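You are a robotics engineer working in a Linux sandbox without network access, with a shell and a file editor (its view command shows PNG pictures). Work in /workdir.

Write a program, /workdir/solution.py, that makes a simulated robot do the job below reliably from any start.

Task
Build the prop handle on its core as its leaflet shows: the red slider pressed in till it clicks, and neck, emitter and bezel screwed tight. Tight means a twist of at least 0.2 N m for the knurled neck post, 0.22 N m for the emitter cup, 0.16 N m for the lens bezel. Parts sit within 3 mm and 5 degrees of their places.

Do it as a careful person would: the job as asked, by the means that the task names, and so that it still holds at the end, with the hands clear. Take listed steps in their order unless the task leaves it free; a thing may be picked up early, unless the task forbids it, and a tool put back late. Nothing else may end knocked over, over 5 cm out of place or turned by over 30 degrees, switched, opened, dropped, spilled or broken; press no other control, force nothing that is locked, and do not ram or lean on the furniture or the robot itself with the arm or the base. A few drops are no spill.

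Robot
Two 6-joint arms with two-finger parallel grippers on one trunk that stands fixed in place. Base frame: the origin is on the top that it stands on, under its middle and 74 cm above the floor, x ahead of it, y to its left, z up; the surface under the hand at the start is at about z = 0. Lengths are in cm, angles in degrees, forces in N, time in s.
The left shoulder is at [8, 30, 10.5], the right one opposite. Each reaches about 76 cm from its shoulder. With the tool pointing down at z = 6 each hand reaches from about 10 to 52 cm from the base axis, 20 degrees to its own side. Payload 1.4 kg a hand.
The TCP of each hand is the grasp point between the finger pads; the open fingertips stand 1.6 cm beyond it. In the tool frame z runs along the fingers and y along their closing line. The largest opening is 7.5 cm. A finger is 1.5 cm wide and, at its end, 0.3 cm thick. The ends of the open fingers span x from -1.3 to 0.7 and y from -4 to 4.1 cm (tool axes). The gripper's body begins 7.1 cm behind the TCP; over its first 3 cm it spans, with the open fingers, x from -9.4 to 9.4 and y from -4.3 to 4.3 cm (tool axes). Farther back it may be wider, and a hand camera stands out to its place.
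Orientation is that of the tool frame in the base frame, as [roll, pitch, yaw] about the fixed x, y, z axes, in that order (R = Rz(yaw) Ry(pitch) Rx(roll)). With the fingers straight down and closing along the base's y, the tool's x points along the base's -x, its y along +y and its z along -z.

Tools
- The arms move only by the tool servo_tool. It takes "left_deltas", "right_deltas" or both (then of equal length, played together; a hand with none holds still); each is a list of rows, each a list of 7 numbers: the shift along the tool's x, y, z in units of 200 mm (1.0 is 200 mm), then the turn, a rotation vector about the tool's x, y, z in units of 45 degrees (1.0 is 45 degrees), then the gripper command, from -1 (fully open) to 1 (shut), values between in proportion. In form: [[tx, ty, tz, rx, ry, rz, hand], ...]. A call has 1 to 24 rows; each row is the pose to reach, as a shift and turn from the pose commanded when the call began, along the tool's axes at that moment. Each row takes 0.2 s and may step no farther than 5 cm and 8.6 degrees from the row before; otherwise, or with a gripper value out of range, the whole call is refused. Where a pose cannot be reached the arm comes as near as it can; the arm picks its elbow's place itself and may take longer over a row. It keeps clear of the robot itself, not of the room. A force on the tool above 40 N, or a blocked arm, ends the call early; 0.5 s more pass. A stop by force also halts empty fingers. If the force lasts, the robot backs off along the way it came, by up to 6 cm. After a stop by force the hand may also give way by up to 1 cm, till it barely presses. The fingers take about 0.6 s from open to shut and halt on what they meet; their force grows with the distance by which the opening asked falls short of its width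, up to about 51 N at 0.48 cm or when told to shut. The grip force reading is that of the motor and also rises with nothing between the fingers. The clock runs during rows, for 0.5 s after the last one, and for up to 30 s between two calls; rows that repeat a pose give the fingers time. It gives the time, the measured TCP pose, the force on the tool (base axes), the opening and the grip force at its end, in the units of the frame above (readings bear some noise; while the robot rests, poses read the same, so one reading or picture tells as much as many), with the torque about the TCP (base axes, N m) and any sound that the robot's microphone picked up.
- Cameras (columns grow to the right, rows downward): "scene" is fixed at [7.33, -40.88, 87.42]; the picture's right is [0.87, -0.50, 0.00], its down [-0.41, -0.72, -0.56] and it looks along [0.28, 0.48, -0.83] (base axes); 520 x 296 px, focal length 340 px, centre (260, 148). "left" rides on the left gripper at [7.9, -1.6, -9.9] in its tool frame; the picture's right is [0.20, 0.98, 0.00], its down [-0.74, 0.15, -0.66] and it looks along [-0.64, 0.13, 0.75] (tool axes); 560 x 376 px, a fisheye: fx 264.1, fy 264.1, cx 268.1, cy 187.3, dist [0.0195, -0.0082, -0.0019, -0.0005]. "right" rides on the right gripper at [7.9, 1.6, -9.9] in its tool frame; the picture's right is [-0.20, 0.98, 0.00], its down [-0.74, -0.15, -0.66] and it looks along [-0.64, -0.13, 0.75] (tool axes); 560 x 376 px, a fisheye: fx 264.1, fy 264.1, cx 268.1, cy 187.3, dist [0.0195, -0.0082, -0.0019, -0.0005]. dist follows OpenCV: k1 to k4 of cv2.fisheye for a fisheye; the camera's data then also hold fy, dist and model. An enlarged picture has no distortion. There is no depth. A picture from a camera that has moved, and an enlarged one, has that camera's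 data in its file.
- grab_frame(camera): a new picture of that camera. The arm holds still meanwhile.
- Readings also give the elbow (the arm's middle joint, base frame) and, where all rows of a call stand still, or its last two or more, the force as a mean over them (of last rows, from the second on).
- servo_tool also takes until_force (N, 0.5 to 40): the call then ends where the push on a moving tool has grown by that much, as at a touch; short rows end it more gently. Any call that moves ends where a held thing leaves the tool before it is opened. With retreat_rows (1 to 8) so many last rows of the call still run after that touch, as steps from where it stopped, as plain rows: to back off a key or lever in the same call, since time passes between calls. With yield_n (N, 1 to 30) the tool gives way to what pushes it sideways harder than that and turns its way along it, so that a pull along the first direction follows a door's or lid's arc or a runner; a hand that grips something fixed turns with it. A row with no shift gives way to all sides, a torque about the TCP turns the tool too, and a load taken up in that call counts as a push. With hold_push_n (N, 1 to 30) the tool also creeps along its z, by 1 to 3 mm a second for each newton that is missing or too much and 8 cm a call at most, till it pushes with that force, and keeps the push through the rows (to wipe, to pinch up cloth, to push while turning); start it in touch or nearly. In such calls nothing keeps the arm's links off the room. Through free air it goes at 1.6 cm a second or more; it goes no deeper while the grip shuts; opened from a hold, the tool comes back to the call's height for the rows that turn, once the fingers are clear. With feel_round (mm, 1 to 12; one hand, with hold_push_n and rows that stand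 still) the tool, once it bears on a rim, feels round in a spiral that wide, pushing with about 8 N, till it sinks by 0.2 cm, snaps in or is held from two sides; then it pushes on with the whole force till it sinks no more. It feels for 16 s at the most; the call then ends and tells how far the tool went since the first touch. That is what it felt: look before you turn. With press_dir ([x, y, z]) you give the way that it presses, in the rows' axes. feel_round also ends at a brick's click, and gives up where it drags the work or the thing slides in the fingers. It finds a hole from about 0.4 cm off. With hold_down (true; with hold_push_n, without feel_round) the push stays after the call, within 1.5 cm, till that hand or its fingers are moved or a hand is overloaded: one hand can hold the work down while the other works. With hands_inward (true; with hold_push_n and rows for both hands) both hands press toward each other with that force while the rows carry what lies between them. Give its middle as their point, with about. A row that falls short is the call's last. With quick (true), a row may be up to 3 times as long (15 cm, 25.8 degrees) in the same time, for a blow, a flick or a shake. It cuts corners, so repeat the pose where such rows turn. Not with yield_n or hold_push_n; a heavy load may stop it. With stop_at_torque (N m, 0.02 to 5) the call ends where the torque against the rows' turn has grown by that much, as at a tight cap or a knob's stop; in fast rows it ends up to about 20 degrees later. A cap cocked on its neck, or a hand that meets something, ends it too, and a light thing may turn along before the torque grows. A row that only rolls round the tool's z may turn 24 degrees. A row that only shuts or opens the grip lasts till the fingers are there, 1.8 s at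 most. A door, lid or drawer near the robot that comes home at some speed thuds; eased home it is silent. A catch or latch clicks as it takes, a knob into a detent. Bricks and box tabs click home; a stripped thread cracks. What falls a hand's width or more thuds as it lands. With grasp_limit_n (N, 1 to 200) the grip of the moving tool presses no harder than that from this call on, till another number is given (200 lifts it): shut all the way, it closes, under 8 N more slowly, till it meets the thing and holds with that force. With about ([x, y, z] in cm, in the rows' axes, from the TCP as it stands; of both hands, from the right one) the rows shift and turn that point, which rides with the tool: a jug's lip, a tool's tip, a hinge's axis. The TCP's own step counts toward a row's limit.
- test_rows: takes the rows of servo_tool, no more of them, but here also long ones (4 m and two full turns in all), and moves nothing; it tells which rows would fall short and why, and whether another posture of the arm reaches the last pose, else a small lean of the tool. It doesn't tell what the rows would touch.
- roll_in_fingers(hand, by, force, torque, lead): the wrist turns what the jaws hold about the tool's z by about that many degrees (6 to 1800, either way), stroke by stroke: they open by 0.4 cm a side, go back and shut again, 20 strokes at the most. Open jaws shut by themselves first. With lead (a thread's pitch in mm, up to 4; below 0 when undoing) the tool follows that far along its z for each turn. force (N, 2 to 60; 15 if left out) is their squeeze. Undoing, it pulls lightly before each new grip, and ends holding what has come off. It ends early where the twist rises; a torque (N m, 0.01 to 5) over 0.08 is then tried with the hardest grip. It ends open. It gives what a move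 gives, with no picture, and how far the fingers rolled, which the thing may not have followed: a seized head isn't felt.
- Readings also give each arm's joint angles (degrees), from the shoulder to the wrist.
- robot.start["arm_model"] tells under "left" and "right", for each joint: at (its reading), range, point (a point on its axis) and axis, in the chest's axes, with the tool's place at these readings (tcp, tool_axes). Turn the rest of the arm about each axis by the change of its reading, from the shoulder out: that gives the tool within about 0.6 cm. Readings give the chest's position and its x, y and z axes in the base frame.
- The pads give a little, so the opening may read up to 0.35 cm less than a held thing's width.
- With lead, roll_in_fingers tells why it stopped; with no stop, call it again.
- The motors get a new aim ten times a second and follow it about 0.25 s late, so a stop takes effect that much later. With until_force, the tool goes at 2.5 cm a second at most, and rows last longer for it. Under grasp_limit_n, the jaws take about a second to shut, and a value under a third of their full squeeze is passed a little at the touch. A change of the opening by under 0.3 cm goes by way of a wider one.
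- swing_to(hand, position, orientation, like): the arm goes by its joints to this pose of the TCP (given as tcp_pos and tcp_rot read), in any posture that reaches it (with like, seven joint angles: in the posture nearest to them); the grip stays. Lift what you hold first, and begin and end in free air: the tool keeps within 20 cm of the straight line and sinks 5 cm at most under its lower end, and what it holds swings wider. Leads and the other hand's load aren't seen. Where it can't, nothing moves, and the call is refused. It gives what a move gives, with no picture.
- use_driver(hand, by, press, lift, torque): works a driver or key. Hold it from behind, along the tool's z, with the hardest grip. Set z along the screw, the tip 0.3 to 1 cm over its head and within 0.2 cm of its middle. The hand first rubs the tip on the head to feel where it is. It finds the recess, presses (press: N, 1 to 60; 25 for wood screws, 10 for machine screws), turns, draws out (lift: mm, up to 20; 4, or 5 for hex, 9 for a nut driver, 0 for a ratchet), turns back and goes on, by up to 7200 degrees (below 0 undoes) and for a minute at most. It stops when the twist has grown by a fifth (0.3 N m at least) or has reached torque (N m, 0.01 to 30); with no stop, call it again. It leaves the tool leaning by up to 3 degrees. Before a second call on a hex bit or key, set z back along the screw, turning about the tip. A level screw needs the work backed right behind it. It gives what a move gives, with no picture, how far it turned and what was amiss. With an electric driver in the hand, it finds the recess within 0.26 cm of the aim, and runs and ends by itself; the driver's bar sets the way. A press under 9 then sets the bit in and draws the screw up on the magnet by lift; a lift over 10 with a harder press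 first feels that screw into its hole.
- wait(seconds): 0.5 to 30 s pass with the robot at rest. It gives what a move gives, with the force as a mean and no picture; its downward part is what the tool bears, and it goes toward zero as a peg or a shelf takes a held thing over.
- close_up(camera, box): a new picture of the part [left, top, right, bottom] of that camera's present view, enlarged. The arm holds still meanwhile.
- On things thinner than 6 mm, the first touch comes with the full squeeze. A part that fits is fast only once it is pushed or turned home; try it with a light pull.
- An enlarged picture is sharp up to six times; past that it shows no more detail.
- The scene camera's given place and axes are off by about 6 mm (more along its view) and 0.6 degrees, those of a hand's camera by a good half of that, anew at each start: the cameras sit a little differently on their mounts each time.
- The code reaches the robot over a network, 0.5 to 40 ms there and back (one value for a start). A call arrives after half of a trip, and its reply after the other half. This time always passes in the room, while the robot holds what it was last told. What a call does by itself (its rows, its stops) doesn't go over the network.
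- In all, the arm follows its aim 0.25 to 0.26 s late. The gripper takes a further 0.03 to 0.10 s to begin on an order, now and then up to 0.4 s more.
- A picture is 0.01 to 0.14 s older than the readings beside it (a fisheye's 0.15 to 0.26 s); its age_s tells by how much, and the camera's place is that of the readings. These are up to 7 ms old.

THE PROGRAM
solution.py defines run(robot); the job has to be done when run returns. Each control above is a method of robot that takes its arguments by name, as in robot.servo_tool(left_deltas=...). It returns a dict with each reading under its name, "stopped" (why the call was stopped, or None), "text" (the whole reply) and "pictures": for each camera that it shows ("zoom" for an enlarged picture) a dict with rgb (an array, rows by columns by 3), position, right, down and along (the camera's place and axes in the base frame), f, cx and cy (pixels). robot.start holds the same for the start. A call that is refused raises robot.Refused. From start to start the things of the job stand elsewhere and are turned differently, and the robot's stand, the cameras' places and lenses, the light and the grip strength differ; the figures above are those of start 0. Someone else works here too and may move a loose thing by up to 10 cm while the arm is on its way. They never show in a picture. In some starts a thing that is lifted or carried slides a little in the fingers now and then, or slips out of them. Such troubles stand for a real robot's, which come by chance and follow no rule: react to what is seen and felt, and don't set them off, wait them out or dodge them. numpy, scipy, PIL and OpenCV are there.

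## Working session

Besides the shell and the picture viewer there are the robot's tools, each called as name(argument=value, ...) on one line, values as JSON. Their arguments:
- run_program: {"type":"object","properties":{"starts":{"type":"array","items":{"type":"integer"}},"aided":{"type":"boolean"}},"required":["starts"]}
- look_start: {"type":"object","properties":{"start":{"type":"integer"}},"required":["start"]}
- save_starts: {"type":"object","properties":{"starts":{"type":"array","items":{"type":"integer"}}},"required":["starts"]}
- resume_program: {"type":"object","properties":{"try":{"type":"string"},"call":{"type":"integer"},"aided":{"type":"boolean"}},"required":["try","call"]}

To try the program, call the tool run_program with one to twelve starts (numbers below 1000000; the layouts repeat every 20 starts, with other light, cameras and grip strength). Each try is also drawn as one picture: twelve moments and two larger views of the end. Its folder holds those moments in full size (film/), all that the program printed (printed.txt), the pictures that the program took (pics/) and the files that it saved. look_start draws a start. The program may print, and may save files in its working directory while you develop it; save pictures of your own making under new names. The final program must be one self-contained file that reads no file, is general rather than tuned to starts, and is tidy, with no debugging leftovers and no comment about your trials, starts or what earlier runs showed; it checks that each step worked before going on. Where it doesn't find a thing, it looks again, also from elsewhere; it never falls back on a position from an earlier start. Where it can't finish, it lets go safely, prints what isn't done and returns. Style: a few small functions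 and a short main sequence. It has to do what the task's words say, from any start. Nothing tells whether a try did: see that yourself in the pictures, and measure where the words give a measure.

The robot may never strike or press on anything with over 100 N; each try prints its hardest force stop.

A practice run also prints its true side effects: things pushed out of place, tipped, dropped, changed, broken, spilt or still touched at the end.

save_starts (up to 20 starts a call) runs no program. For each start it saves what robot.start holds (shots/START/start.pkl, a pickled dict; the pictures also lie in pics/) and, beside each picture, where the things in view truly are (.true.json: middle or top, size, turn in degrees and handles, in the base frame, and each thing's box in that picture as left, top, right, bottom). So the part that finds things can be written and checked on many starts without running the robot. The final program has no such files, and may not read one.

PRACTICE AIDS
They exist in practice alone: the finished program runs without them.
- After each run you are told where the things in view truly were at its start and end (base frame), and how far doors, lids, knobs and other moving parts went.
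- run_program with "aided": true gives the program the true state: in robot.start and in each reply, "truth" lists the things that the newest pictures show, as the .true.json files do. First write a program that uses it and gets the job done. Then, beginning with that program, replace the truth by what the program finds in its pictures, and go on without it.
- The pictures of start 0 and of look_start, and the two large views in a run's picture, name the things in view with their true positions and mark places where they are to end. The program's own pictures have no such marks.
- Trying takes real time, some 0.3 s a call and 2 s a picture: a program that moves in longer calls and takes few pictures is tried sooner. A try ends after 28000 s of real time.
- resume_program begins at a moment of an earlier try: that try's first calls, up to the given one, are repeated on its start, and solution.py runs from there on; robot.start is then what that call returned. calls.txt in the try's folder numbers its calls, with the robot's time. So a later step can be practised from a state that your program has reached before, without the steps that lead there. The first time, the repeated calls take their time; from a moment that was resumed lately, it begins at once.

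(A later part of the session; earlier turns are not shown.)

View /workdir/v/a.png

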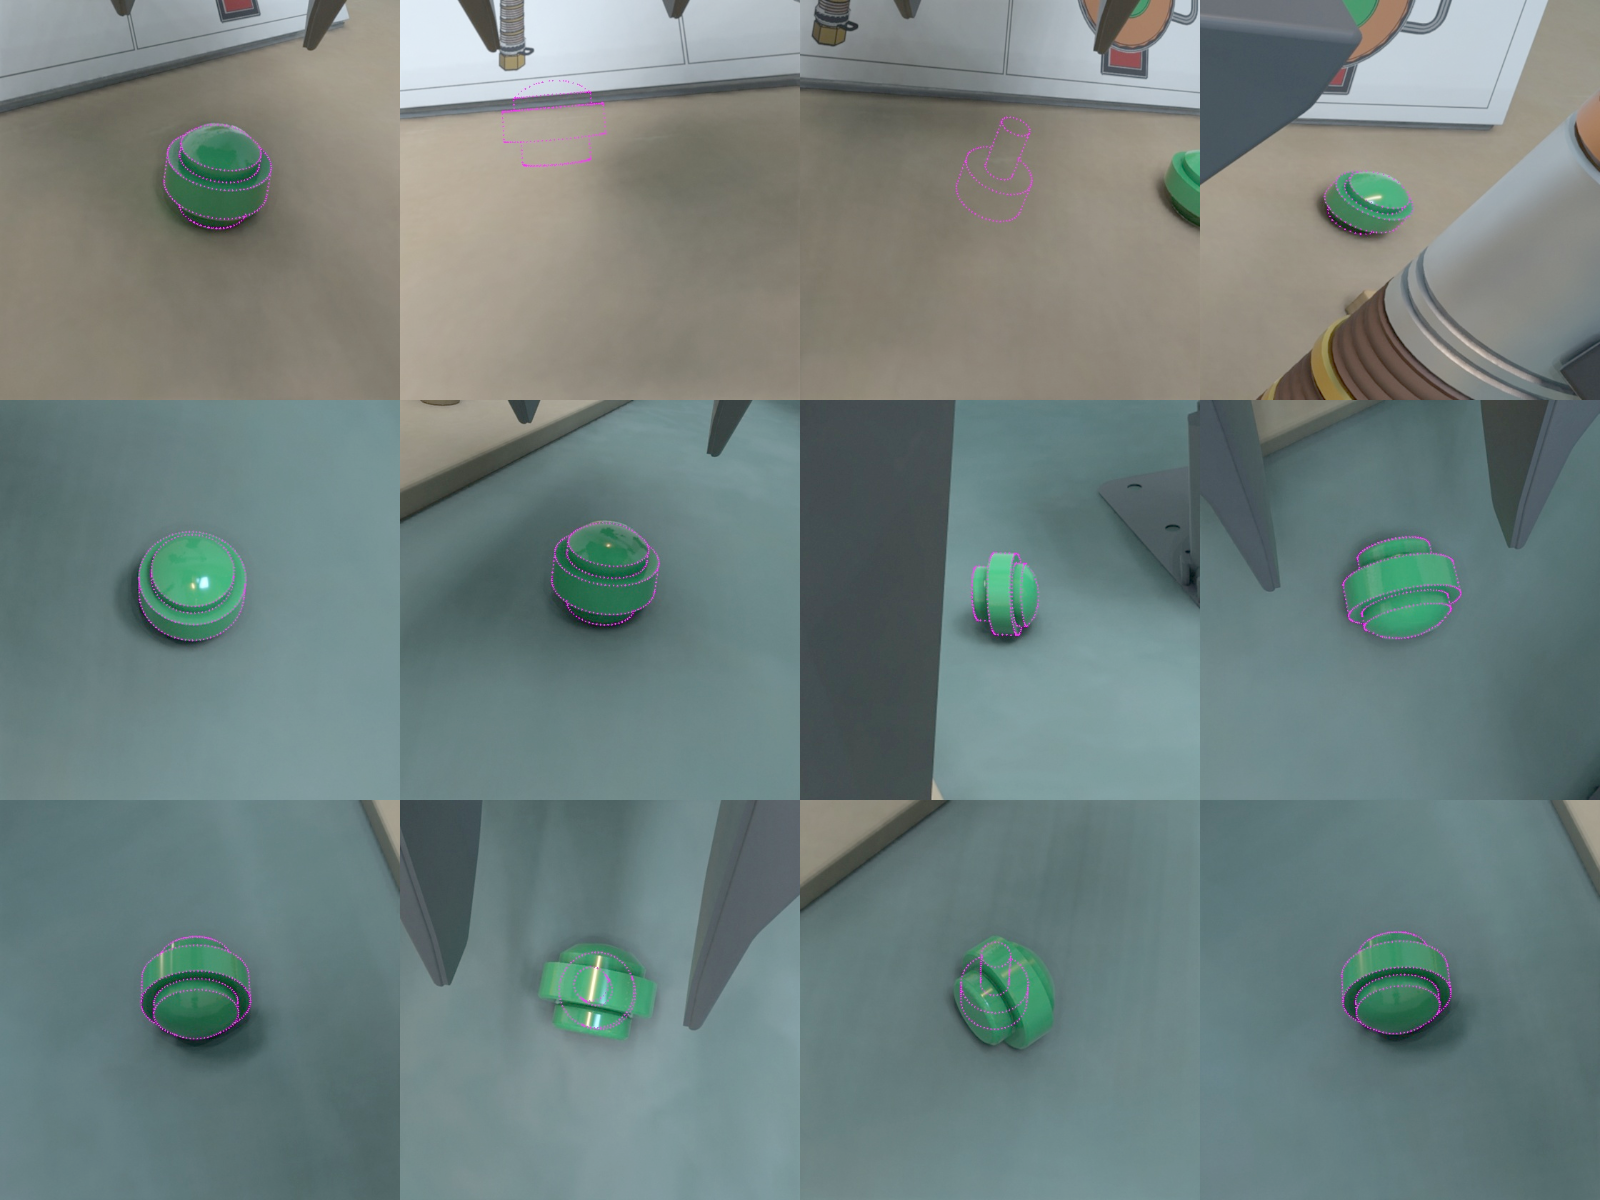

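```bash
cd /workdir; ls; wc -l src/*.py tools/*.py; cat src/a_geom.py src/b_vision.py
```

```text
__pycache__
exp
pics
runs
shots
solution.py
src
start0
tools
v
   232 src/a_geom.py
   192 src/b_vision.py
   273 src/c_arm.py
   236 src/d_kit.py
   147 src/e_plan.py
   451 src/f_job.py
    62 tools/aik.py
    87 tools/base0.py
    98 tools/dbg.py
     8 tools/fits.py
     6 tools/forces.py
    41 tools/kin.py
     1 tools/kk.py
  1629 tools/lib.py
    11 tools/mk.py
    13 tools/mont.py
    12 tools/off.py
    36 tools/opt.py
    50 tools/opt2.py
    15 tools/plan.py
    48 tools/plan2.py
    15 tools/plot.py
    11 tools/rec.py
     6 tools/show.py
    12 tools/showlog.py
    10 tools/steps.py
    31 tools/strange.py
   157 tools/vis0.py
  3890 total
"""Builds the prop handle on its core, as its leaflet shows.

The hands' cameras are fitted to the kit, which also calibrates the arms. Every part is then measured in
the fingers against its seat, from two sides, before it goes on. Units: cm, degrees, N (twists: radians).
"""
import copy
from functools import lru_cache
from itertools import product

import cv2
import numpy as np
from scipy.spatial import ConvexHull
from scipy.spatial.distance import cdist
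from scipy.spatial.transform import Rotation

UP = np.array([0., 0., 1.])


class Trouble(Exception):
    """A step has not worked."""


# ---------------------------------------------------------------- poses

def unit(v):
    return v / (np.linalg.norm(v, axis=-1, keepdims=True) + 1e-12)


def rotv(v):
    return Rotation.from_rotvec(v).as_matrix()


def rot(axis, degrees):
    """Rotation about the x (0), y (1) or z (2) axis."""
    c, s, i, j = np.cos(np.radians(degrees)), np.sin(np.radians(degrees)), (axis + 1) % 3, (axis + 2) % 3
    R = np.eye(3)
    R[i, i], R[i, j], R[j, i], R[j, j] = c, -s, s, c
    return R


def pose(p=(0, 0, 0), R=np.eye(3)):
    T = np.eye(4)
    T[:3, :3], T[:3, 3] = R, p
    return T


def inv(T):
    return pose(-T[:3, 3] @ T[:3, :3], T[:3, :3].T)


def apply(T, points):
    return np.asarray(points, float) @ T[:3, :3].T + T[:3, 3]


def raised(T, dz):
    return pose(dz * UP) @ T


def twist(x, origin):
    """The motion that turns by x[3:] about origin and shifts by x[:3]."""
    R = rotv(x[3:])
    return pose(origin + x[:3] - R @ origin, R)


def twist_between(A, B, origin=None):
    """The twist about origin (A's own, if none is given) that carries pose A to pose B."""
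    D, origin = B @ inv(A), A[:3, 3] if origin is None else origin
    return np.r_[apply(D, origin) - origin, Rotation.from_matrix(D[:3, :3]).as_rotvec()]


def angle(u, v):
    return np.degrees(np.arccos(np.clip(unit(u) @ unit(v), -1, 1)))


def wrapped(degrees):
    return (degrees + 180) % 360 - 180


def heading_of(T):
    """How far a pose is turned about the upright."""
    return np.degrees(np.arctan2(-T[0, 1], T[1, 1]))


def spread(shift, turn):
    """Covariance of a twist, from standard deviations in cm and degrees."""
    return np.diag(np.r_[np.ones(3) * shift, np.ones(3) * np.radians(turn)] ** 2 + 1e-10)


# ---------------------------------------------------------------- shapes

class Lathe:
    """A solid of revolution about z. Its profile of (radius, height) runs from the foot outward and up."""
    CELL = .02

    def __init__(self, *profile):
        self.profile = np.array(profile, float)
        self.steps = np.diff(self.profile, axis=0)
        self.lengths, self.normals = np.linalg.norm(self.steps, axis=1), unit(self.steps)[:, ::-1] * [1, -1]
        self.radius, self.top = self.profile.max(0)
        self.foot = self.profile[:, 1].min()
        self.middle, self.extent = (self.foot + self.top) / 2 * UP, np.hypot(self.radius, (self.top - self.foot) / 2)
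        cells = np.round((self.profile - [0, self.foot - .1]) / self.CELL).astype(np.int32)
        self.mask = cv2.erode(cv2.fillPoly(np.zeros(cells.max(0)[::-1] + 6, np.uint8), [cells], 1), np.ones((3, 3)))

    def edges(self, eye, step, fine):
        """Points (step apart) and tangents of the rims and flanks, without details smaller than fine."""
        points, tangents = [np.zeros((0, 3))], [np.zeros((0, 3))]
        for i, (r, z) in enumerate(self.profile[1:-1]):
            a = np.linspace(0, 2 * np.pi, max(8, int(2 * np.pi * r / step)), endpoint=False)
            out = np.c_[np.cos(a), np.sin(a)]
            facing = np.c_[out @ eye[:2] - r, np.full(len(a), eye[2] - z)] @ self.normals[i:i + 2].T > 0
            crease = self.lengths[i + 1] > fine and self.normals[i] @ self.normals[i + 1] < .8
            out = out[facing.any(1) if crease else facing[:, 0] != facing[:, 1]]
            points.append(np.c_[r * out, np.full(len(out), z)])
            tangents.append(np.c_[-out[:, 1], out[:, 0], np.zeros(len(out))])
        for i in np.flatnonzero((self.normals[:, 0] > .1) & (self.lengths > fine)):
            (r, z), (nr, nz), n = self.profile[i], self.normals[i], max(1, int(self.lengths[i] / step))
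            cosine = (nr * r + nz * (z - eye[2])) / (nr * np.hypot(*eye[:2]) + 1e-9)
            rz = np.linspace(*self.profile[i:i + 2], 2 * n + 1)[1::2]
            for sign in (-1, 1) if abs(cosine) < 1 else ():
                a = np.arctan2(eye[1], eye[0]) + sign * np.arccos(cosine)
                points.append(np.c_[rz[:, 0] * np.cos(a), rz[:, 0] * np.sin(a), rz[:, 1]])
                tangents.append(np.tile([-nz * np.cos(a), -nz * np.sin(a), nr], (n, 1)))
        return np.concatenate(points), np.concatenate(tangents)

    def hides(self, points, eye):
        d = unit(eye - points)
        a, b = (d[:, :2] ** 2).sum(1) + 1e-9, (points[:, :2] * d[:, :2]).sum(1)
        root = np.sqrt(np.maximum(b * b - a * ((points[:, :2] ** 2).sum(1) - self.radius ** 2), 0))
        ends = np.sort(([self.foot, self.top] - points[:, 2:]) / (d[:, 2:] + 1e-9), axis=1)
        near = np.maximum(np.maximum((-b - root) / a, ends[:, 0]), .05)
        far = np.minimum(np.minimum((-b + root) / a, ends[:, 1]), np.linalg.norm(eye - points, axis=1))
        hidden = far > near
        q = points[hidden, None] + d[hidden, None] * np.linspace(near[hidden], far[hidden], 24).T[..., None]
        hidden[hidden] = self.holds(q).any(1)
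        return hidden

    def holds(self, points):
        cells = np.stack([points[..., 2] - self.foot + .1, np.hypot(points[..., 0], points[..., 1])], -1) / self.CELL
        cells = np.clip(np.round(cells).astype(int), 0, np.array(self.mask.shape) - 1)
        return self.mask[cells[..., 0], cells[..., 1]] > 0

    def distance(self, points):
        offsets = np.c_[np.hypot(points[:, 0], points[:, 1]), points[:, 2]][:, None] - self.profile[:-1]
        along = ((offsets * self.steps).sum(2) / self.lengths ** 2).clip(0, 1)
        return np.linalg.norm(offsets - along[..., None] * self.steps, axis=2).min(1) * np.where(self.holds(points), -1, 1)


class Hull:
    """The convex solid round some corners. A hollow one only shows its edges and hides nothing."""

    def __init__(self, corners, hollow=False):
        self.corners, self.hollow = np.array(corners, float), hollow
        hull = ConvexHull(self.corners)
        self.planes, self.top = hull.equations, self.corners[:, 2].max()
        self.middle = self.corners.mean(0)
        self.extent = np.linalg.norm(self.corners - self.middle, axis=1).max()
        self.creases = [(f, g, np.delete(hull.simplices[f], k)) for f, others in enumerate(hull.neighbors)
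                        for k, g in enumerate(others) if f < g and self.planes[f, :3] @ self.planes[g, :3] < .9999]

    def edges(self, eye, step, fine):
        points, tangents = [np.zeros((0, 3))], [np.zeros((0, 3))]
        facing = self.planes[:, :3] @ eye + self.planes[:, 3] > 0
        for f, g, ends in self.creases:
            if facing[f] != facing[g] or facing[f] and self.planes[f, :3] @ self.planes[g, :3] < .6:
                a, b = self.corners[ends]
                n = max(1, int(np.linalg.norm(b - a) / step))
                points.append(np.linspace(a, b, 2 * n + 1)[1::2])
                tangents.append(np.tile(unit(b - a), (n, 1)))
        return np.concatenate(points), np.concatenate(tangents)

    def hides(self, points, eye):
        depth = -(points @ self.planes[:, :3].T + self.planes[:, 3]) - .01
        rate = (eye - points) @ self.planes[:, :3].T + 1e-12
        near = np.where(rate < 0, depth / rate, 0).max(1).clip(0)
        return (np.where(rate > 0, depth / rate, 1).min(1).clip(None, 1) > near) & (not self.hollow)

    def distance(self, points):
        return (points @ self.planes[:, :3].T + self.planes[:, 3]).max(-1)


def block(xs, ys, zs, hollow=False):
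    return Hull([(x, y, z) for x in xs for y in ys for z in zs], hollow)


class Body:
    """Some shapes at a pose."""
    loose = False  # true of a part that has no peg or rest to hold it

    def __init__(self, name, shapes, T):
        self.name, self.shapes, self.T, self.height = name, shapes, T, max(shape.top for shape in shapes)

    @property
    def p(self):
        return self.T[:3, 3]

    @property
    def middle(self):
        return apply(self.T, self.height / 2 * UP)

    @property
    def tilt(self):
        return angle(self.T[:3, 2], UP)

    def at(self, T):
        return Body(self.name, self.shapes, T)

    def clearance(self, spheres, limit):
        """The least distance from spheres (rows of x, y, z, radius), if it is under limit."""
        local = (spheres[:, :3] - self.p) @ self.T[:3, :3]
        for shape in self.shapes:
            near = np.linalg.norm(local - shape.middle, axis=1) - spheres[:, 3] < shape.extent + limit
            if near.any():
                limit = min(limit, (shape.distance(local[near]) - spheres[near, 3]).min())
        return limit


class Spheres:
    """An obstacle made of spheres."""

    def __init__(self, spheres):
        self.spheres, self.T, self.shapes = spheres, np.eye(4), [self]

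    def hides(self, points, eye):
        offsets = self.spheres[:, :3] - eye
        along = np.clip(unit(points - eye) @ offsets.T, 0, np.linalg.norm(points - eye, axis=1)[:, None])
        return ((offsets ** 2).sum(1) - along ** 2 < self.spheres[:, 3] ** 2).any(1)

    def clearance(self, spheres, limit):
        return min(limit, (cdist(spheres[:, :3], self.spheres[:, :3]) - spheres[:, 3:] - self.spheres[:, 3]).min())


# ---------------------------------------------------------------- fitting shapes to pictures

class View:
    """A picture, its camera's pose T and its colour gradients."""

    def __init__(self, picture, T=None):
        axes = np.array([picture[k] for k in ('right', 'down', 'along')]).T
        self.T = pose(picture['position'], Rotation.from_matrix(axes).as_matrix()) if T is None else T
        self.rgb, self.f, self.dist = picture['rgb'], picture['f'], picture.get('dist')
        self.centre, self.size = np.array([picture['cx'], picture['cy']]) - .5, np.array(self.rgb.shape[1::-1])
        self.tones = np.sqrt(self.rgb.astype(np.float32) / 255 + .02)
        self.gradients = self.slopes(self.tones, .8 if self.dist is not None else 1.2)

    @staticmethod
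    def slopes(tones, blur):
        smooth = cv2.GaussianBlur(tones, (0, 0), blur)
        return cv2.Sobel(smooth, cv2.CV_32F, 1, 0) / 8, cv2.Sobel(smooth, cv2.CV_32F, 0, 1) / 8

    def shrunk(self, times):
        view = copy.copy(self)
        view.tones = cv2.resize(self.tones, None, fx=1 / times, fy=1 / times, interpolation=cv2.INTER_AREA)
        view.f, view.centre, view.size = self.f / times, (self.centre + .5) / times - .5, np.array(view.tones.shape[1::-1])
        view.gradients = self.slopes(view.tones, .8)
        return view

    def edge_field(self, shrink):
        """Edge strength times cosine and sine of twice the edge's direction, in a smaller picture."""
        gx, gy = self.slopes(cv2.resize(self.tones, None, fx=1 / shrink, fy=1 / shrink, interpolation=cv2.INTER_AREA), .8)
        xx, yy, xy = (gx * gx).sum(2), (gy * gy).sum(2), (gx * gy).sum(2)
        return np.dstack([xx - yy, 2 * xy]) / (xx + yy + .012 ** 2)[..., None]

    @property
    def eye(self):
        return self.T[:3, 3]

    def bend(self, t):
        return 1 + sum(k * t ** (2 * i + 2) for i, k in enumerate(self.dist))

    def project(self, points):
        v = (np.asarray(points, float) - self.eye) @ self.T[:3, :3]
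        if self.dist is None:
            return v[..., :2] / np.maximum(v[..., 2:], 1e-3) * self.f + self.centre
        t = np.arctan2(np.linalg.norm(v[..., :2], axis=-1, keepdims=True), v[..., 2:]).clip(0, 1.6)
        return unit(v[..., :2]) * t * self.bend(t) * self.f + self.centre

    def ray(self, pixels):
        d = (np.asarray(pixels, float) - self.centre) / self.f
        if self.dist is None:
            return unit(np.concatenate([d, np.ones_like(d[..., :1])], -1)) @ self.T[:3, :3].T
        t = r = np.linalg.norm(d, axis=-1, keepdims=True)
        for _ in range(6):
            t = r / self.bend(t)
        return np.concatenate([unit(d) * np.sin(t), np.cos(t)], -1) @ self.T[:3, :3].T

    def shows(self, points, margin=4):
        u = self.project(points)
        inside = ((u > margin) & (u < self.size - margin)).all(-1)
        return inside if self.dist is None else inside & (np.linalg.norm(u - self.centre, axis=-1) < 1.05 * self.f)


def sample(image, pixels):
    grid = pixels.reshape(-1, pixels.shape[-2], 2).astype(np.float32)
    return cv2.remap(image, grid[..., 0], grid[..., 1], cv2.INTER_LINEAR).reshape(*pixels.shape[:-1], -1)


def unhidden(view, points, bodies):
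    keep = view.shows(points)
    for body in bodies:
        local = inv(body.T)
        for shape in body.shapes:
            keep[keep] = ~shape.hides(apply(local, points[keep]), apply(local, view.eye))
    return keep


def outline(view, bodies, blockers=(), spacing=3):
    """The bodies' visible edges: points, pixels, normals in the picture, and the index of the body."""
    rows = [np.zeros((0, 7))]
    for i, body in enumerate(bodies):
        eye = apply(inv(body.T), view.eye)
        pixel = np.linalg.norm(eye - [0, 0, np.clip(eye[2], 0, body.height)]) / view.f
        for shape in body.shapes:
            points, tangents = shape.edges(eye, spacing * pixel, 5 * pixel)
            rows.append(np.c_[apply(body.T, points), tangents @ body.T[:3, :3].T, np.full(len(points), i)])
    rows = np.concatenate(rows)
    rows = rows[unhidden(view, rows[:, :3], [*bodies, *blockers])]
    pixels = view.project(rows[:, :3])
    along = unit(view.project(rows[:, :3] + .01 * rows[:, 3:6]) - pixels)
    return rows[:, :3], pixels, along[:, ::-1] * [-1, 1], rows[:, 6].astype(int)


def nearest_edges(view, pixels, normals, reach):
    """How far along each normal the picture has an edge, and how clear it is (0 to 1)."""
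    steps = np.arange(-reach - .5, reach + .51, .5)
    gx, gy = (sample(g, pixels[:, None] + normals[:, None] * steps[:, None]) for g in view.gradients)
    nx, ny = normals[:, None, :1], normals[:, None, 1:]
    across, along = np.linalg.norm(gx * nx + gy * ny, axis=-1), np.linalg.norm(gx * ny - gy * nx, axis=-1)
    middle = across[:, 1:-1]
    peak = (middle >= across[:, :-2]) & (middle > across[:, 2:]) & (middle > 1.5 * along[:, 1:-1])
    i, j = np.arange(len(pixels)), (peak * middle / (middle + .015) * np.exp(-(steps[1:-1] / reach) ** 2)).argmax(1)
    a, b, c = across[i, j], across[i, j + 1], across[i, j + 2]
    return steps[j + 1] + peak[i, j] * .25 * (a - c) / np.minimum(a - 2 * b + c, -1e-9), peak[i, j] * b * b / (b * b + .01 ** 2)


class Fit:
    """The twist x about origin, of prior covariance C, that lays some bodies on their edges in some views.

    It gives the motion, what the edges tell about x (information), and the share found (score) of all edge points (count).
    """

    def __init__(self, views, bodies, origin, C, blockers=(), guesses=3):
        self.views, self.bodies, self.origin, self.C, self.blockers = views, bodies, origin, C, blockers
        self.stiffness = np.linalg.inv(C)
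        starts, reach = self.search(guesses)
        trials = [self.refine(x, (reach, reach * .7, reach * .5), 6) for x in starts]
        best = max(trials, key=lambda trial: trial[2] - .002 * trial[0] @ self.stiffness @ trial[0])
        self.x, self.information, self.score, self.count = self.refine(best[0], (max(3, reach / 2), 3, 2.5), 3)
        self.motion = twist(self.x, origin)

    def moved(self, x):
        return [body.at(twist(x, self.origin) @ body.T) for body in self.bodies]

    def shift_maps(self, view, root):
        """For each body in a view: its middle, the picture's shrink, and how well it matches at each shift."""
        points, pixels, normals, index = outline(view, self.bodies, self.blockers)
        if len(points) < 12:
            return []
        strays = [view.project(apply(twist(x, self.origin), points)) - pixels for x in root.T]
        stray = 3 * np.sqrt(np.square(strays).sum(0)).max(1).mean()
        shrink = int(np.clip(np.ceil(max(stray / 45, view.f / np.linalg.norm(points - view.eye, axis=1).mean() / 25)), 1, 5))
        span = int(np.clip(stray / shrink, 4, 60))
        field = cv2.GaussianBlur(view.edge_field(shrink), (0, 0), 1.)
        field = np.pad(field.transpose(2, 0, 1), ((0, 0), (span, span + 1), (span, span + 1)))
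        cells = np.round((pixels + .5) / shrink - .5).astype(int)
        weights = np.c_[normals[:, 0] ** 2 - normals[:, 1] ** 2, 2 * normals[:, 0] * normals[:, 1]].astype(np.float32)
        maps = []
        for i in np.flatnonzero(np.bincount(index) > 8):
            own = np.flatnonzero(index == i)[::shrink]
            total = sum(a * field[0, y:y + 2 * span + 1, x:x + 2 * span + 1] + b * field[1, y:y + 2 * span + 1, x:x + 2 * span + 1]
                        for (x, y), (a, b) in zip(cells[own], weights[own]))
            maps.append((view, points[own].mean(0), shrink, (total / (len(own) + 8)).clip(0) ** 2))
        return maps

    def search(self, guesses):
        """A random search over the prior that narrows step by step; gives some distinct good twists."""
        root, random = np.linalg.cholesky(self.C), np.random.default_rng(0)
        maps = [m for view in self.views for m in self.shift_maps(view, root)]
        if not maps:
            return [np.zeros(6)], 4
        z = random.normal(size=(8000, 6)) * 1.3
        widest = max(len(m[3]) for m in maps) / 90
        for k, slack in enumerate((7, 5, 3, 2, 1, 1, 0)):
            slack, x, shifts = int(slack * widest + .5), z @ root.T, []
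            turns, score = rotv(x[:, 3:]), -.004 * (z ** 2).sum(1) * np.sqrt(len(maps))
            for view, middle, shrink, match in maps:
                shifts.append((view.project(turns @ (middle - self.origin) + self.origin + x[:, :3]) - view.project(middle)) / shrink)
                match = cv2.GaussianBlur(cv2.dilate(match, np.ones((2 * slack + 1,) * 2)), (0, 0), .3 + slack / 2)
                score += sample(match, shifts[-1][None] + len(match) // 2)[0, :, 0]
            order = np.argsort(-score)[:200]
            x, shifts = x[order], np.concatenate(shifts, 1)[order]
            z = np.r_[z[order], np.repeat(z[order], 15, 0) + random.normal(size=(3000, 6)) * .4 * .72 ** k]
        chosen = []
        for i in range(len(x)):
            if len(chosen) < guesses and all(np.abs(shifts[i] - shifts[j]).max() > 3 for j in chosen):
                chosen.append(i)
        return x[chosen], 2 + 2 * max(m[2] for m in maps)

    def refine(self, x, reaches, spacing):
        """Robust least squares on the distances to the nearest edges."""
        for reach in reaches:
            rows = [np.zeros((0, 8))]
            for view in self.views:
                points, pixels, normals, _ = outline(view, self.moved(x), self.blockers, spacing)
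                if len(points):
                    g = np.stack([((view.project(points + 1e-3 * e) - pixels) * normals).sum(1) for e in np.eye(3)], 1) / 1e-3
                    lever = np.cross(points - self.origin - x[:3], g)
                    rows.append(np.column_stack([g, lever, *nearest_edges(view, pixels, normals, max(reach, 2))]))
            rows = np.concatenate(rows)
            J, offset, clear, step = rows[:, :6], rows[:, 6], rows[:, 7], np.zeros(6)
            for _ in range(5):
                weight = clear / (1 + ((offset - J @ step) / (max(reach, 2) / 3)) ** 2) ** 2 * spacing / 12
                information = J.T @ (J * weight[:, None])
                step = np.linalg.solve(information + self.stiffness, J.T @ (weight * offset) - self.stiffness @ x)
            x = x + step
        return x, information, (clear * (np.abs(offset - J @ step) < 1.2)).sum() / (len(J) + 5), len(J)

    def update(self, x, C, J, noise):
        """A Kalman step on a state x of covariance C, of which this fit has seen J times the error."""
        own = np.linalg.inv(self.information + 1e-3 * self.stiffness)
        gain = C @ J.T @ np.linalg.inv(J @ C @ J.T + noise + own)
        return x + gain @ (self.x + own @ self.stiffness @ self.x), C - gain @ J @ C
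```

```bash
cd /workdir; cat src/c_arm.py
```

```text
# ---------------------------------------------------------------- the arms

LIMITS = np.array([[-148, -88, 2, -88, 2, -118], [173, 118, 175, 88, 178, 118]], float)
SHOULDER, UPPER_ARM, FOREARM, WRIST, HAND = (6, 30, 10.5), 26.4, (24.5, 0, 6), 7.39, (4.4, 0, 16.64)
MASSES, STIFFNESS = np.array([1.5, 1., .45, .4, .7]), np.radians([80, 80, 80, 20, 10, 10])  # kg; N m a degree
OPEN = 7.5


def leaning(heading, lean):
    """The hand's orientation with its fingers leaning away from straight down, toward heading."""
    return rot(2, heading) @ rot(1, 180 - lean)


def forward(q, side):
    """The TCP's pose, and a point and the axis of each joint."""
    turret = rot(2, -side * q[0])
    base = np.array(SHOULDER) * [1, side, 1]
    shoulder = base + turret @ [2, 0, 0]
    elbow = shoulder + turret @ rot(1, q[1]) @ [0, 0, UPPER_ARM]
    knuckle = elbow + turret @ rot(1, q[1] + q[2] - 90) @ FOREARM
    pitched = turret @ rot(1, q[1] + q[2] + q[3] - 90)
    wrist = knuckle + pitched @ [WRIST, 0, 0]
    R = pitched @ rot(2, side * (q[4] - 90)) @ rot(0, -side * q[5]) @ rot(1, 90)
    axes = [-side * UP, turret[:, 1], turret[:, 1], turret[:, 1], side * pitched[:, 2], -side * R[:, 2]]
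    return pose(wrist + R @ HAND, R), np.array([base, shoulder, elbow, knuckle, wrist, wrist]), np.array(axes)


def inverse(T, side):
    """The joint angles for a pose of the TCP; far beyond the limits where the arm is too short."""
    w = T[:3, 3] - T[:3, :3] @ HAND - np.array(SHOULDER) * [1, side, 1]
    azimuth = np.degrees(np.arctan2(w[1], w[0]))
    R = rot(2, -azimuth) @ T[:3, :3]
    pitch = wrapped(np.degrees(np.arctan2(-R[2, 2], R[0, 2])) - 90) + 90
    yaw = np.degrees(np.arcsin(np.clip(R[1, 2], -1, 1)))
    roll = (rot(1, pitch) @ rot(2, yaw)).T @ R[:, 1]
    x, _, z = rot(2, -azimuth) @ w - [2, 0, 0] - rot(1, pitch) @ [WRIST, 0, 0]
    forearm = np.linalg.norm(FOREARM)
    cosine = (x * x + z * z - UPPER_ARM ** 2 - forearm ** 2) / (2 * UPPER_ARM * forearm)
    if abs(cosine) > 1:
        return np.full(6, 999.)
    bend = np.arccos(cosine)
    q2 = np.degrees(np.arctan2(x, z) - np.arctan2(forearm * np.sin(bend), UPPER_ARM + forearm * np.cos(bend)))
    q3 = np.degrees(bend + np.arctan2(FOREARM[2], FOREARM[0]))
    return np.array([-side * azimuth, q2, q3, pitch - q2 - q3 + 90, 90 + side * yaw,
                     -side * np.degrees(np.arctan2(roll[2], roll[1]))])


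def gravity(q, side):
    """The torque of the arm's weight on each joint."""
    T, points, axes = forward(q, side)
    masses = [*(points[1:4] + points[2:5]) / 2, points[4] + 2 * T[:3, 2], apply(T, [-3.5, 0, -9])]
    levers = (np.array(masses)[None] - points[:, None]) * (np.triu(np.ones((6, 5)), -1) * MASSES)[..., None]
    return -.0981 * (np.cross(levers.sum(1), UP) * axes).sum(1)


class Calibration:
    """A Kalman filter on how an arm differs from its readings.

    Its state: each joint's offset, sag under load and play, the camera's seat, and the kit's place from the arm.
    """
    MEAN = np.r_[np.zeros(6), 0, .05, .1, .55, .65, .3, .1, .07, .07, .07, .04, .04, np.zeros(12)]
    SIGMA = np.r_[1.5, 2, 2, 2, 2, 2.5, .001, .03, .04, .15, .3, .1, np.full(6, .04),
                  .35, .35, .35, np.radians([.35, .35, .35]), 1.2, 1.2, .2, np.radians([.2, .5, .01])]
    REST = np.array([.06, .06, .06, .12, .12, .15])

    def __init__(self, side, lens):
        self.side, self.lens, self.x, self.C = side, lens, self.MEAN.copy(), np.diag(self.SIGMA ** 2)

    def error(self, q, play, x):
        return x[:6] + x[6:12] * gravity(q, self.side) - x[12:18] * play

    def stand(self, x):
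        return twist(x[24:], np.array(SHOULDER) * [1, self.side, 1])

    def tool(self, q, play, x=None):
        x = self.x if x is None else x
        return self.stand(x) @ forward(q + self.error(q, play, x), self.side)[0]

    def seat(self, x=None):
        """The camera's displacement on the hand."""
        return twist((self.x if x is None else x)[18:24], self.lens)

    def aim(self, T, play):
        """The joint angles to ask for, so that the TCP truly comes to T."""
        q = inverse(inv(self.stand(self.x)) @ T, self.side)
        return q - self.error(q - self.x[:6], play, self.x)

    def camera_errors(self, q, play):
        """How the camera's twist depends on the state, and the covariance of what the state leaves unexplained."""
        def camera(x):
            return self.tool(q, play, x) @ self.seat(x) @ pose(self.lens)
        here = camera(self.x)
        J = np.array([twist_between(here, camera(self.x + 1e-4 * e)) / 1e-4 for e in np.eye(len(self.x))]).T
        return J, J[:, :6] * self.REST ** 2 @ J[:, :6].T + spread(.04, .08)

    def learn(self, J, rest, fit):
        """Takes in a fit of bodies to a view: the camera is off by the opposite twist."""
        self.x, self.C = fit.update(self.x, self.C, -J, rest)


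@lru_cache(None)
def finger(sign):
    """A finger's shapes, with the tip of its pad at y = 0: a thin wedge and the rib behind it."""
    wedge = [(.66, 0, 1.6), (-.65, 0, 1.6), (.66, .29, 1.6), (-.65, .29, 1.6),
             (.66, .23, -6), (-6.9, .23, -6), (.66, 1.6, -6), (-6.9, .6, -6)]
    rib = [(.66, .04, .6), (-1.3, .04, .6), (.66, .23, -6), (-6.5, .23, -6), (.66, 2.77, -6), (-6.5, 2.3, -6)]
    return [Hull(np.array(corners) * [1, sign, 1]) for corners in (wedge, rib)]


@lru_cache(None)
def hand_spheres(side):
    """Spheres (x, y, z, radius) that cover the shut hand, and how far each moves with the opening."""
    rows = [(x, y, -8, 2.3, 0) for x in (-1.3, -4.4, -7.4) for y in (-2.6, 0, 2.6)] + [(-4.4, 0, z, 3.6, 0) for z in (-12, -16.6)]
    rows += [(7.9, -1.6 * side, -9.9, 1.9, 0)] + [(x, -.2 * x * side, -11.5 + .15 * x, 1.3, 0) for x in (1, 3, 5)]
    for z in (1.6, 1.1, .5, -.2, -1, -2, -3.3, -4.6, -6):
        back = (1.6 - z) / 7.6
        for x in np.linspace(.66, -.65 - 6.25 * back, 3 + int(4 * back)):
            for y in (.23 * back, max(.29 + 1.31 * back, .29 - .414 * z)):
                rows += [(x, sign * y, z, .3 * back, sign / 2) for sign in (-1, 1)]
    return np.array(rows)


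class Arm:
    """One arm. Poses are true ones, in the frame of the kit as the cameras see it."""

    def __init__(self, robot, name):
        self.robot, self.name, self.side = robot, name, 1 if name == 'left' else -1
        self.opening, self.play, self.load, self.watching, self.clicked = OPEN, np.zeros(6), None, None, False
        self.read(robot.start)
        self.commanded = self.reading
        self.fisheye = View(robot.start['pictures'][name])
        self.mount = inv(self.reading) @ self.fisheye.T
        self.model = Calibration(self.side, self.mount[:3, 3])

    def read(self, reply):
        R = Rotation.from_euler('xyz', reply[self.name + '_tcp_rot'], degrees=True).as_matrix()
        self.reading = pose(reply[self.name + '_tcp_pos'], R)
        self.q, self.gap = inverse(self.reading, self.side), reply[self.name + '_finger_gap']
        self.force, self.moment = np.array(reply[self.name + '_contact_force']), np.array(reply[self.name + '_moment'])

    @property
    def T(self):
        return self.model.tool(self.q, self.play)

    @property
    def target(self):
        return self.model.tool(inverse(self.commanded, self.side), self.play)

    def room(self, T):
        """How many degrees the joint that is nearest to a limit has left at this pose."""
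        q = self.model.aim(T, 0)
        return min((q - LIMITS[0]).min(), (LIMITS[1] - q).min(), q[2] - 25)

    def spheres(self, T, gap, load=None):
        """Spheres that cover upper arm (5), forearm (6), wrist and hand at a pose, and the load: a body at its pose in the hand."""
        hand, (_, joints, axes) = hand_spheres(self.side), forward(self.model.aim(T, 0), self.side)
        shoulder, elbow, knuckle, wrist = apply(self.model.stand(self.model.x), joints[1:5])
        corner = knuckle + rotv(axes[1] * np.arctan2(FOREARM[2], FOREARM[0])) @ unit(elbow - knuckle) * FOREARM[0]
        rows = [np.c_[np.linspace(shoulder, elbow, 5), (7.5, 5, 5, 5, 5.5)],
                np.c_[np.linspace(corner, knuckle, 6), (5.5, 4.5, 4.5, 4.5, 4.5, 4.5)],
                np.c_[np.linspace(knuckle, wrist, 3)[1:] + np.outer((4.5, 6), axes[4] * self.side), (3.6, 4)],
                np.c_[apply(T, hand[:, :3] + np.outer(hand[:, 4], (0, gap, 0))), hand[:, 3]]]
        rows += [[[*apply(T @ load.T, shape.middle), shape.extent]] for shape in (load.shapes[:2] if load else ())]
        return np.concatenate(rows)

    def clearance(self, T, gap, obstacles, load=None, limit=2.):
        """How far the arm keeps from the obstacles and from itself, if that is under limit."""
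        upper_arm, spheres = np.split(self.spheres(T, gap, load), [4])
        limit = Spheres(upper_arm).clearance(spheres[7:], limit)
        for obstacle in obstacles:
            limit = obstacle.clearance(spheres, limit)
            if limit < -.5:
                break
        return limit

    def servo(self, commands, free=True, **options):
        """Plays poses as the motors read them. In free air, the next move makes up for what this one fell short."""
        for first in range(0, len(commands), 24):
            batch = commands[first:first + 24]
            steps = [twist_between(np.eye(4), inv(self.commanded) @ T) for T in batch]
            rows = [[*map(float, x[:3] / 20), *map(float, np.degrees(x[3:]) / 45), 1 - 2 * self.opening / OPEN] for x in steps]
            try:
                reply = self.robot.servo_tool(**{self.name + '_deltas': rows}, **options)
            except self.robot.Refused as refusal:
                raise Trouble(f'a move of the {self.name} arm was refused: {refusal}')
            reply['stopped'] = reply['stopped'] or ('out of reach' if 'out of reach' in reply['text'] else None)
            before = self.q
            self.read(reply)
            self.clicked |= any(sound in reply['text'].partition('heard:')[2] for sound in ('click', 'snap'))
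            for change in np.diff([before, *([self.q] if reply['stopped'] else [inverse(T, self.side) for T in batch])], axis=0):
                self.play = np.clip(self.play + change / .7, -1, 1)
            self.commanded = self.reading if reply['stopped'] else batch[-1]
            if reply['stopped']:
                break
        if free:
            self.commanded = twist(.6 * twist_between(self.commanded, self.reading), self.commanded[:3, 3]) @ self.commanded
        return reply

    def command(self, T):
        return forward(self.model.aim(T, self.play), self.side)[0]

    def follow(self, poses, step=4., turn=7., rest=0, **options):
        """Moves through poses along straight lines, in rows of at most step cm and turn degrees."""
        commands, here = [], self.target
        for T in poses:
            x = twist_between(here, T)
            n = int(np.ceil(max(np.linalg.norm(x[:3]) / step, np.degrees(np.linalg.norm(x[3:])) / turn, 1e-3)))
            commands += [self.command(twist(x * k / n, here[:3, 3]) @ here) for k in range(1, n + 1)]
            here = T
        return self.servo(commands + commands[-1:] * rest, **options)

    def settle(self, T, tolerance=.06):
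        """Goes to a pose nearby, till the readings agree with it."""
        for _ in range(4):
            self.follow([T], step=1.5, rest=1)
            if np.linalg.norm(self.T[:3, 3] - T[:3, 3]) < tolerance:
                break

    def press(self, T, force):
        """Presses straight down at a pose: the command lies as far off as the soft joints give way."""
        q = self.model.aim(T, self.play)
        _, points, axes = forward(q, self.side)
        torques = (np.cross(T[:3, 3] - points, -force * UP) * axes).sum(1) / 100
        self.servo([forward(q + torques * (1 / STIFFNESS + self.model.x[6:12]), self.side)[0]] * 3, free=False)

    def grip(self, opening, **options):
        self.opening = float(np.clip(opening, 0, OPEN))
        return self.servo([self.commanded], free=False, **options)

    def holds(self):
        return abs(self.gap - width_of(self.load.name, inv(self.load.T))) < .4

    def rest(self):
        """Stands still for so long that a picture shows the present pose."""
        self.servo([self.commanded] * 2, free=False)

    def fingers(self, T=None, gap=None):
        T, gap = self.T if T is None else T, self.gap if gap is None else gap
        return [Body('finger', finger(sign), T @ pose((0, sign * gap / 2, 0))) for sign in (-1, 1)]

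    def look(self, point=None, radius=0.):
        """A view from the hand's camera: the whole of it, or enlarged to radius cm round a point."""
        seated = self.T @ self.model.seat()
        if point is None:
            return View(self.robot.grab_frame(camera=self.name)['pictures'][self.name], seated @ self.mount)
        self.fisheye.T = seated @ self.mount
        half = np.clip(self.fisheye.f * np.arctan2(radius, np.linalg.norm(point - self.fisheye.eye)), 36, 180)
        middle = np.clip(self.fisheye.project(point), half, self.fisheye.size - half)
        box = [int(v) for v in (*(middle - half), *(middle + half))]
        return View(self.robot.close_up(camera=self.name, box=box)['pictures']['zoom'], seated @ self.mount)

    def register(self, view, bodies, blockers=(), enough=.4, doubt=.03):
        """Fits a view to bodies whose places are known within doubt, and learns from it. Gives the fit if it is good."""
        J, rest = self.model.camera_errors(self.q, self.play)
        rest = rest + spread(doubt, doubt)
        fit = Fit([view], bodies, view.eye, J @ self.model.C @ J.T + rest, blockers)
        if fit.score < enough:
            return None
        self.model.learn(J, rest, fit)
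        view.T = inv(fit.motion) @ view.T
        return fit

    def find_fingers(self):
        """Learns the camera's seat from where it sees the open fingers."""
        view = self.look(apply(self.T, [0, 0, 0]), 5.5)
        view.T = inv(self.T) @ view.T
        J, rest = np.eye(len(self.model.x))[18:24], spread(.02, .3)
        fit = Fit([view], self.fingers(np.eye(4)), view.eye, J @ self.model.C @ J.T)
        if fit.score > .3:
            self.model.learn(J, rest, fit)
        return fit.score > .3
```

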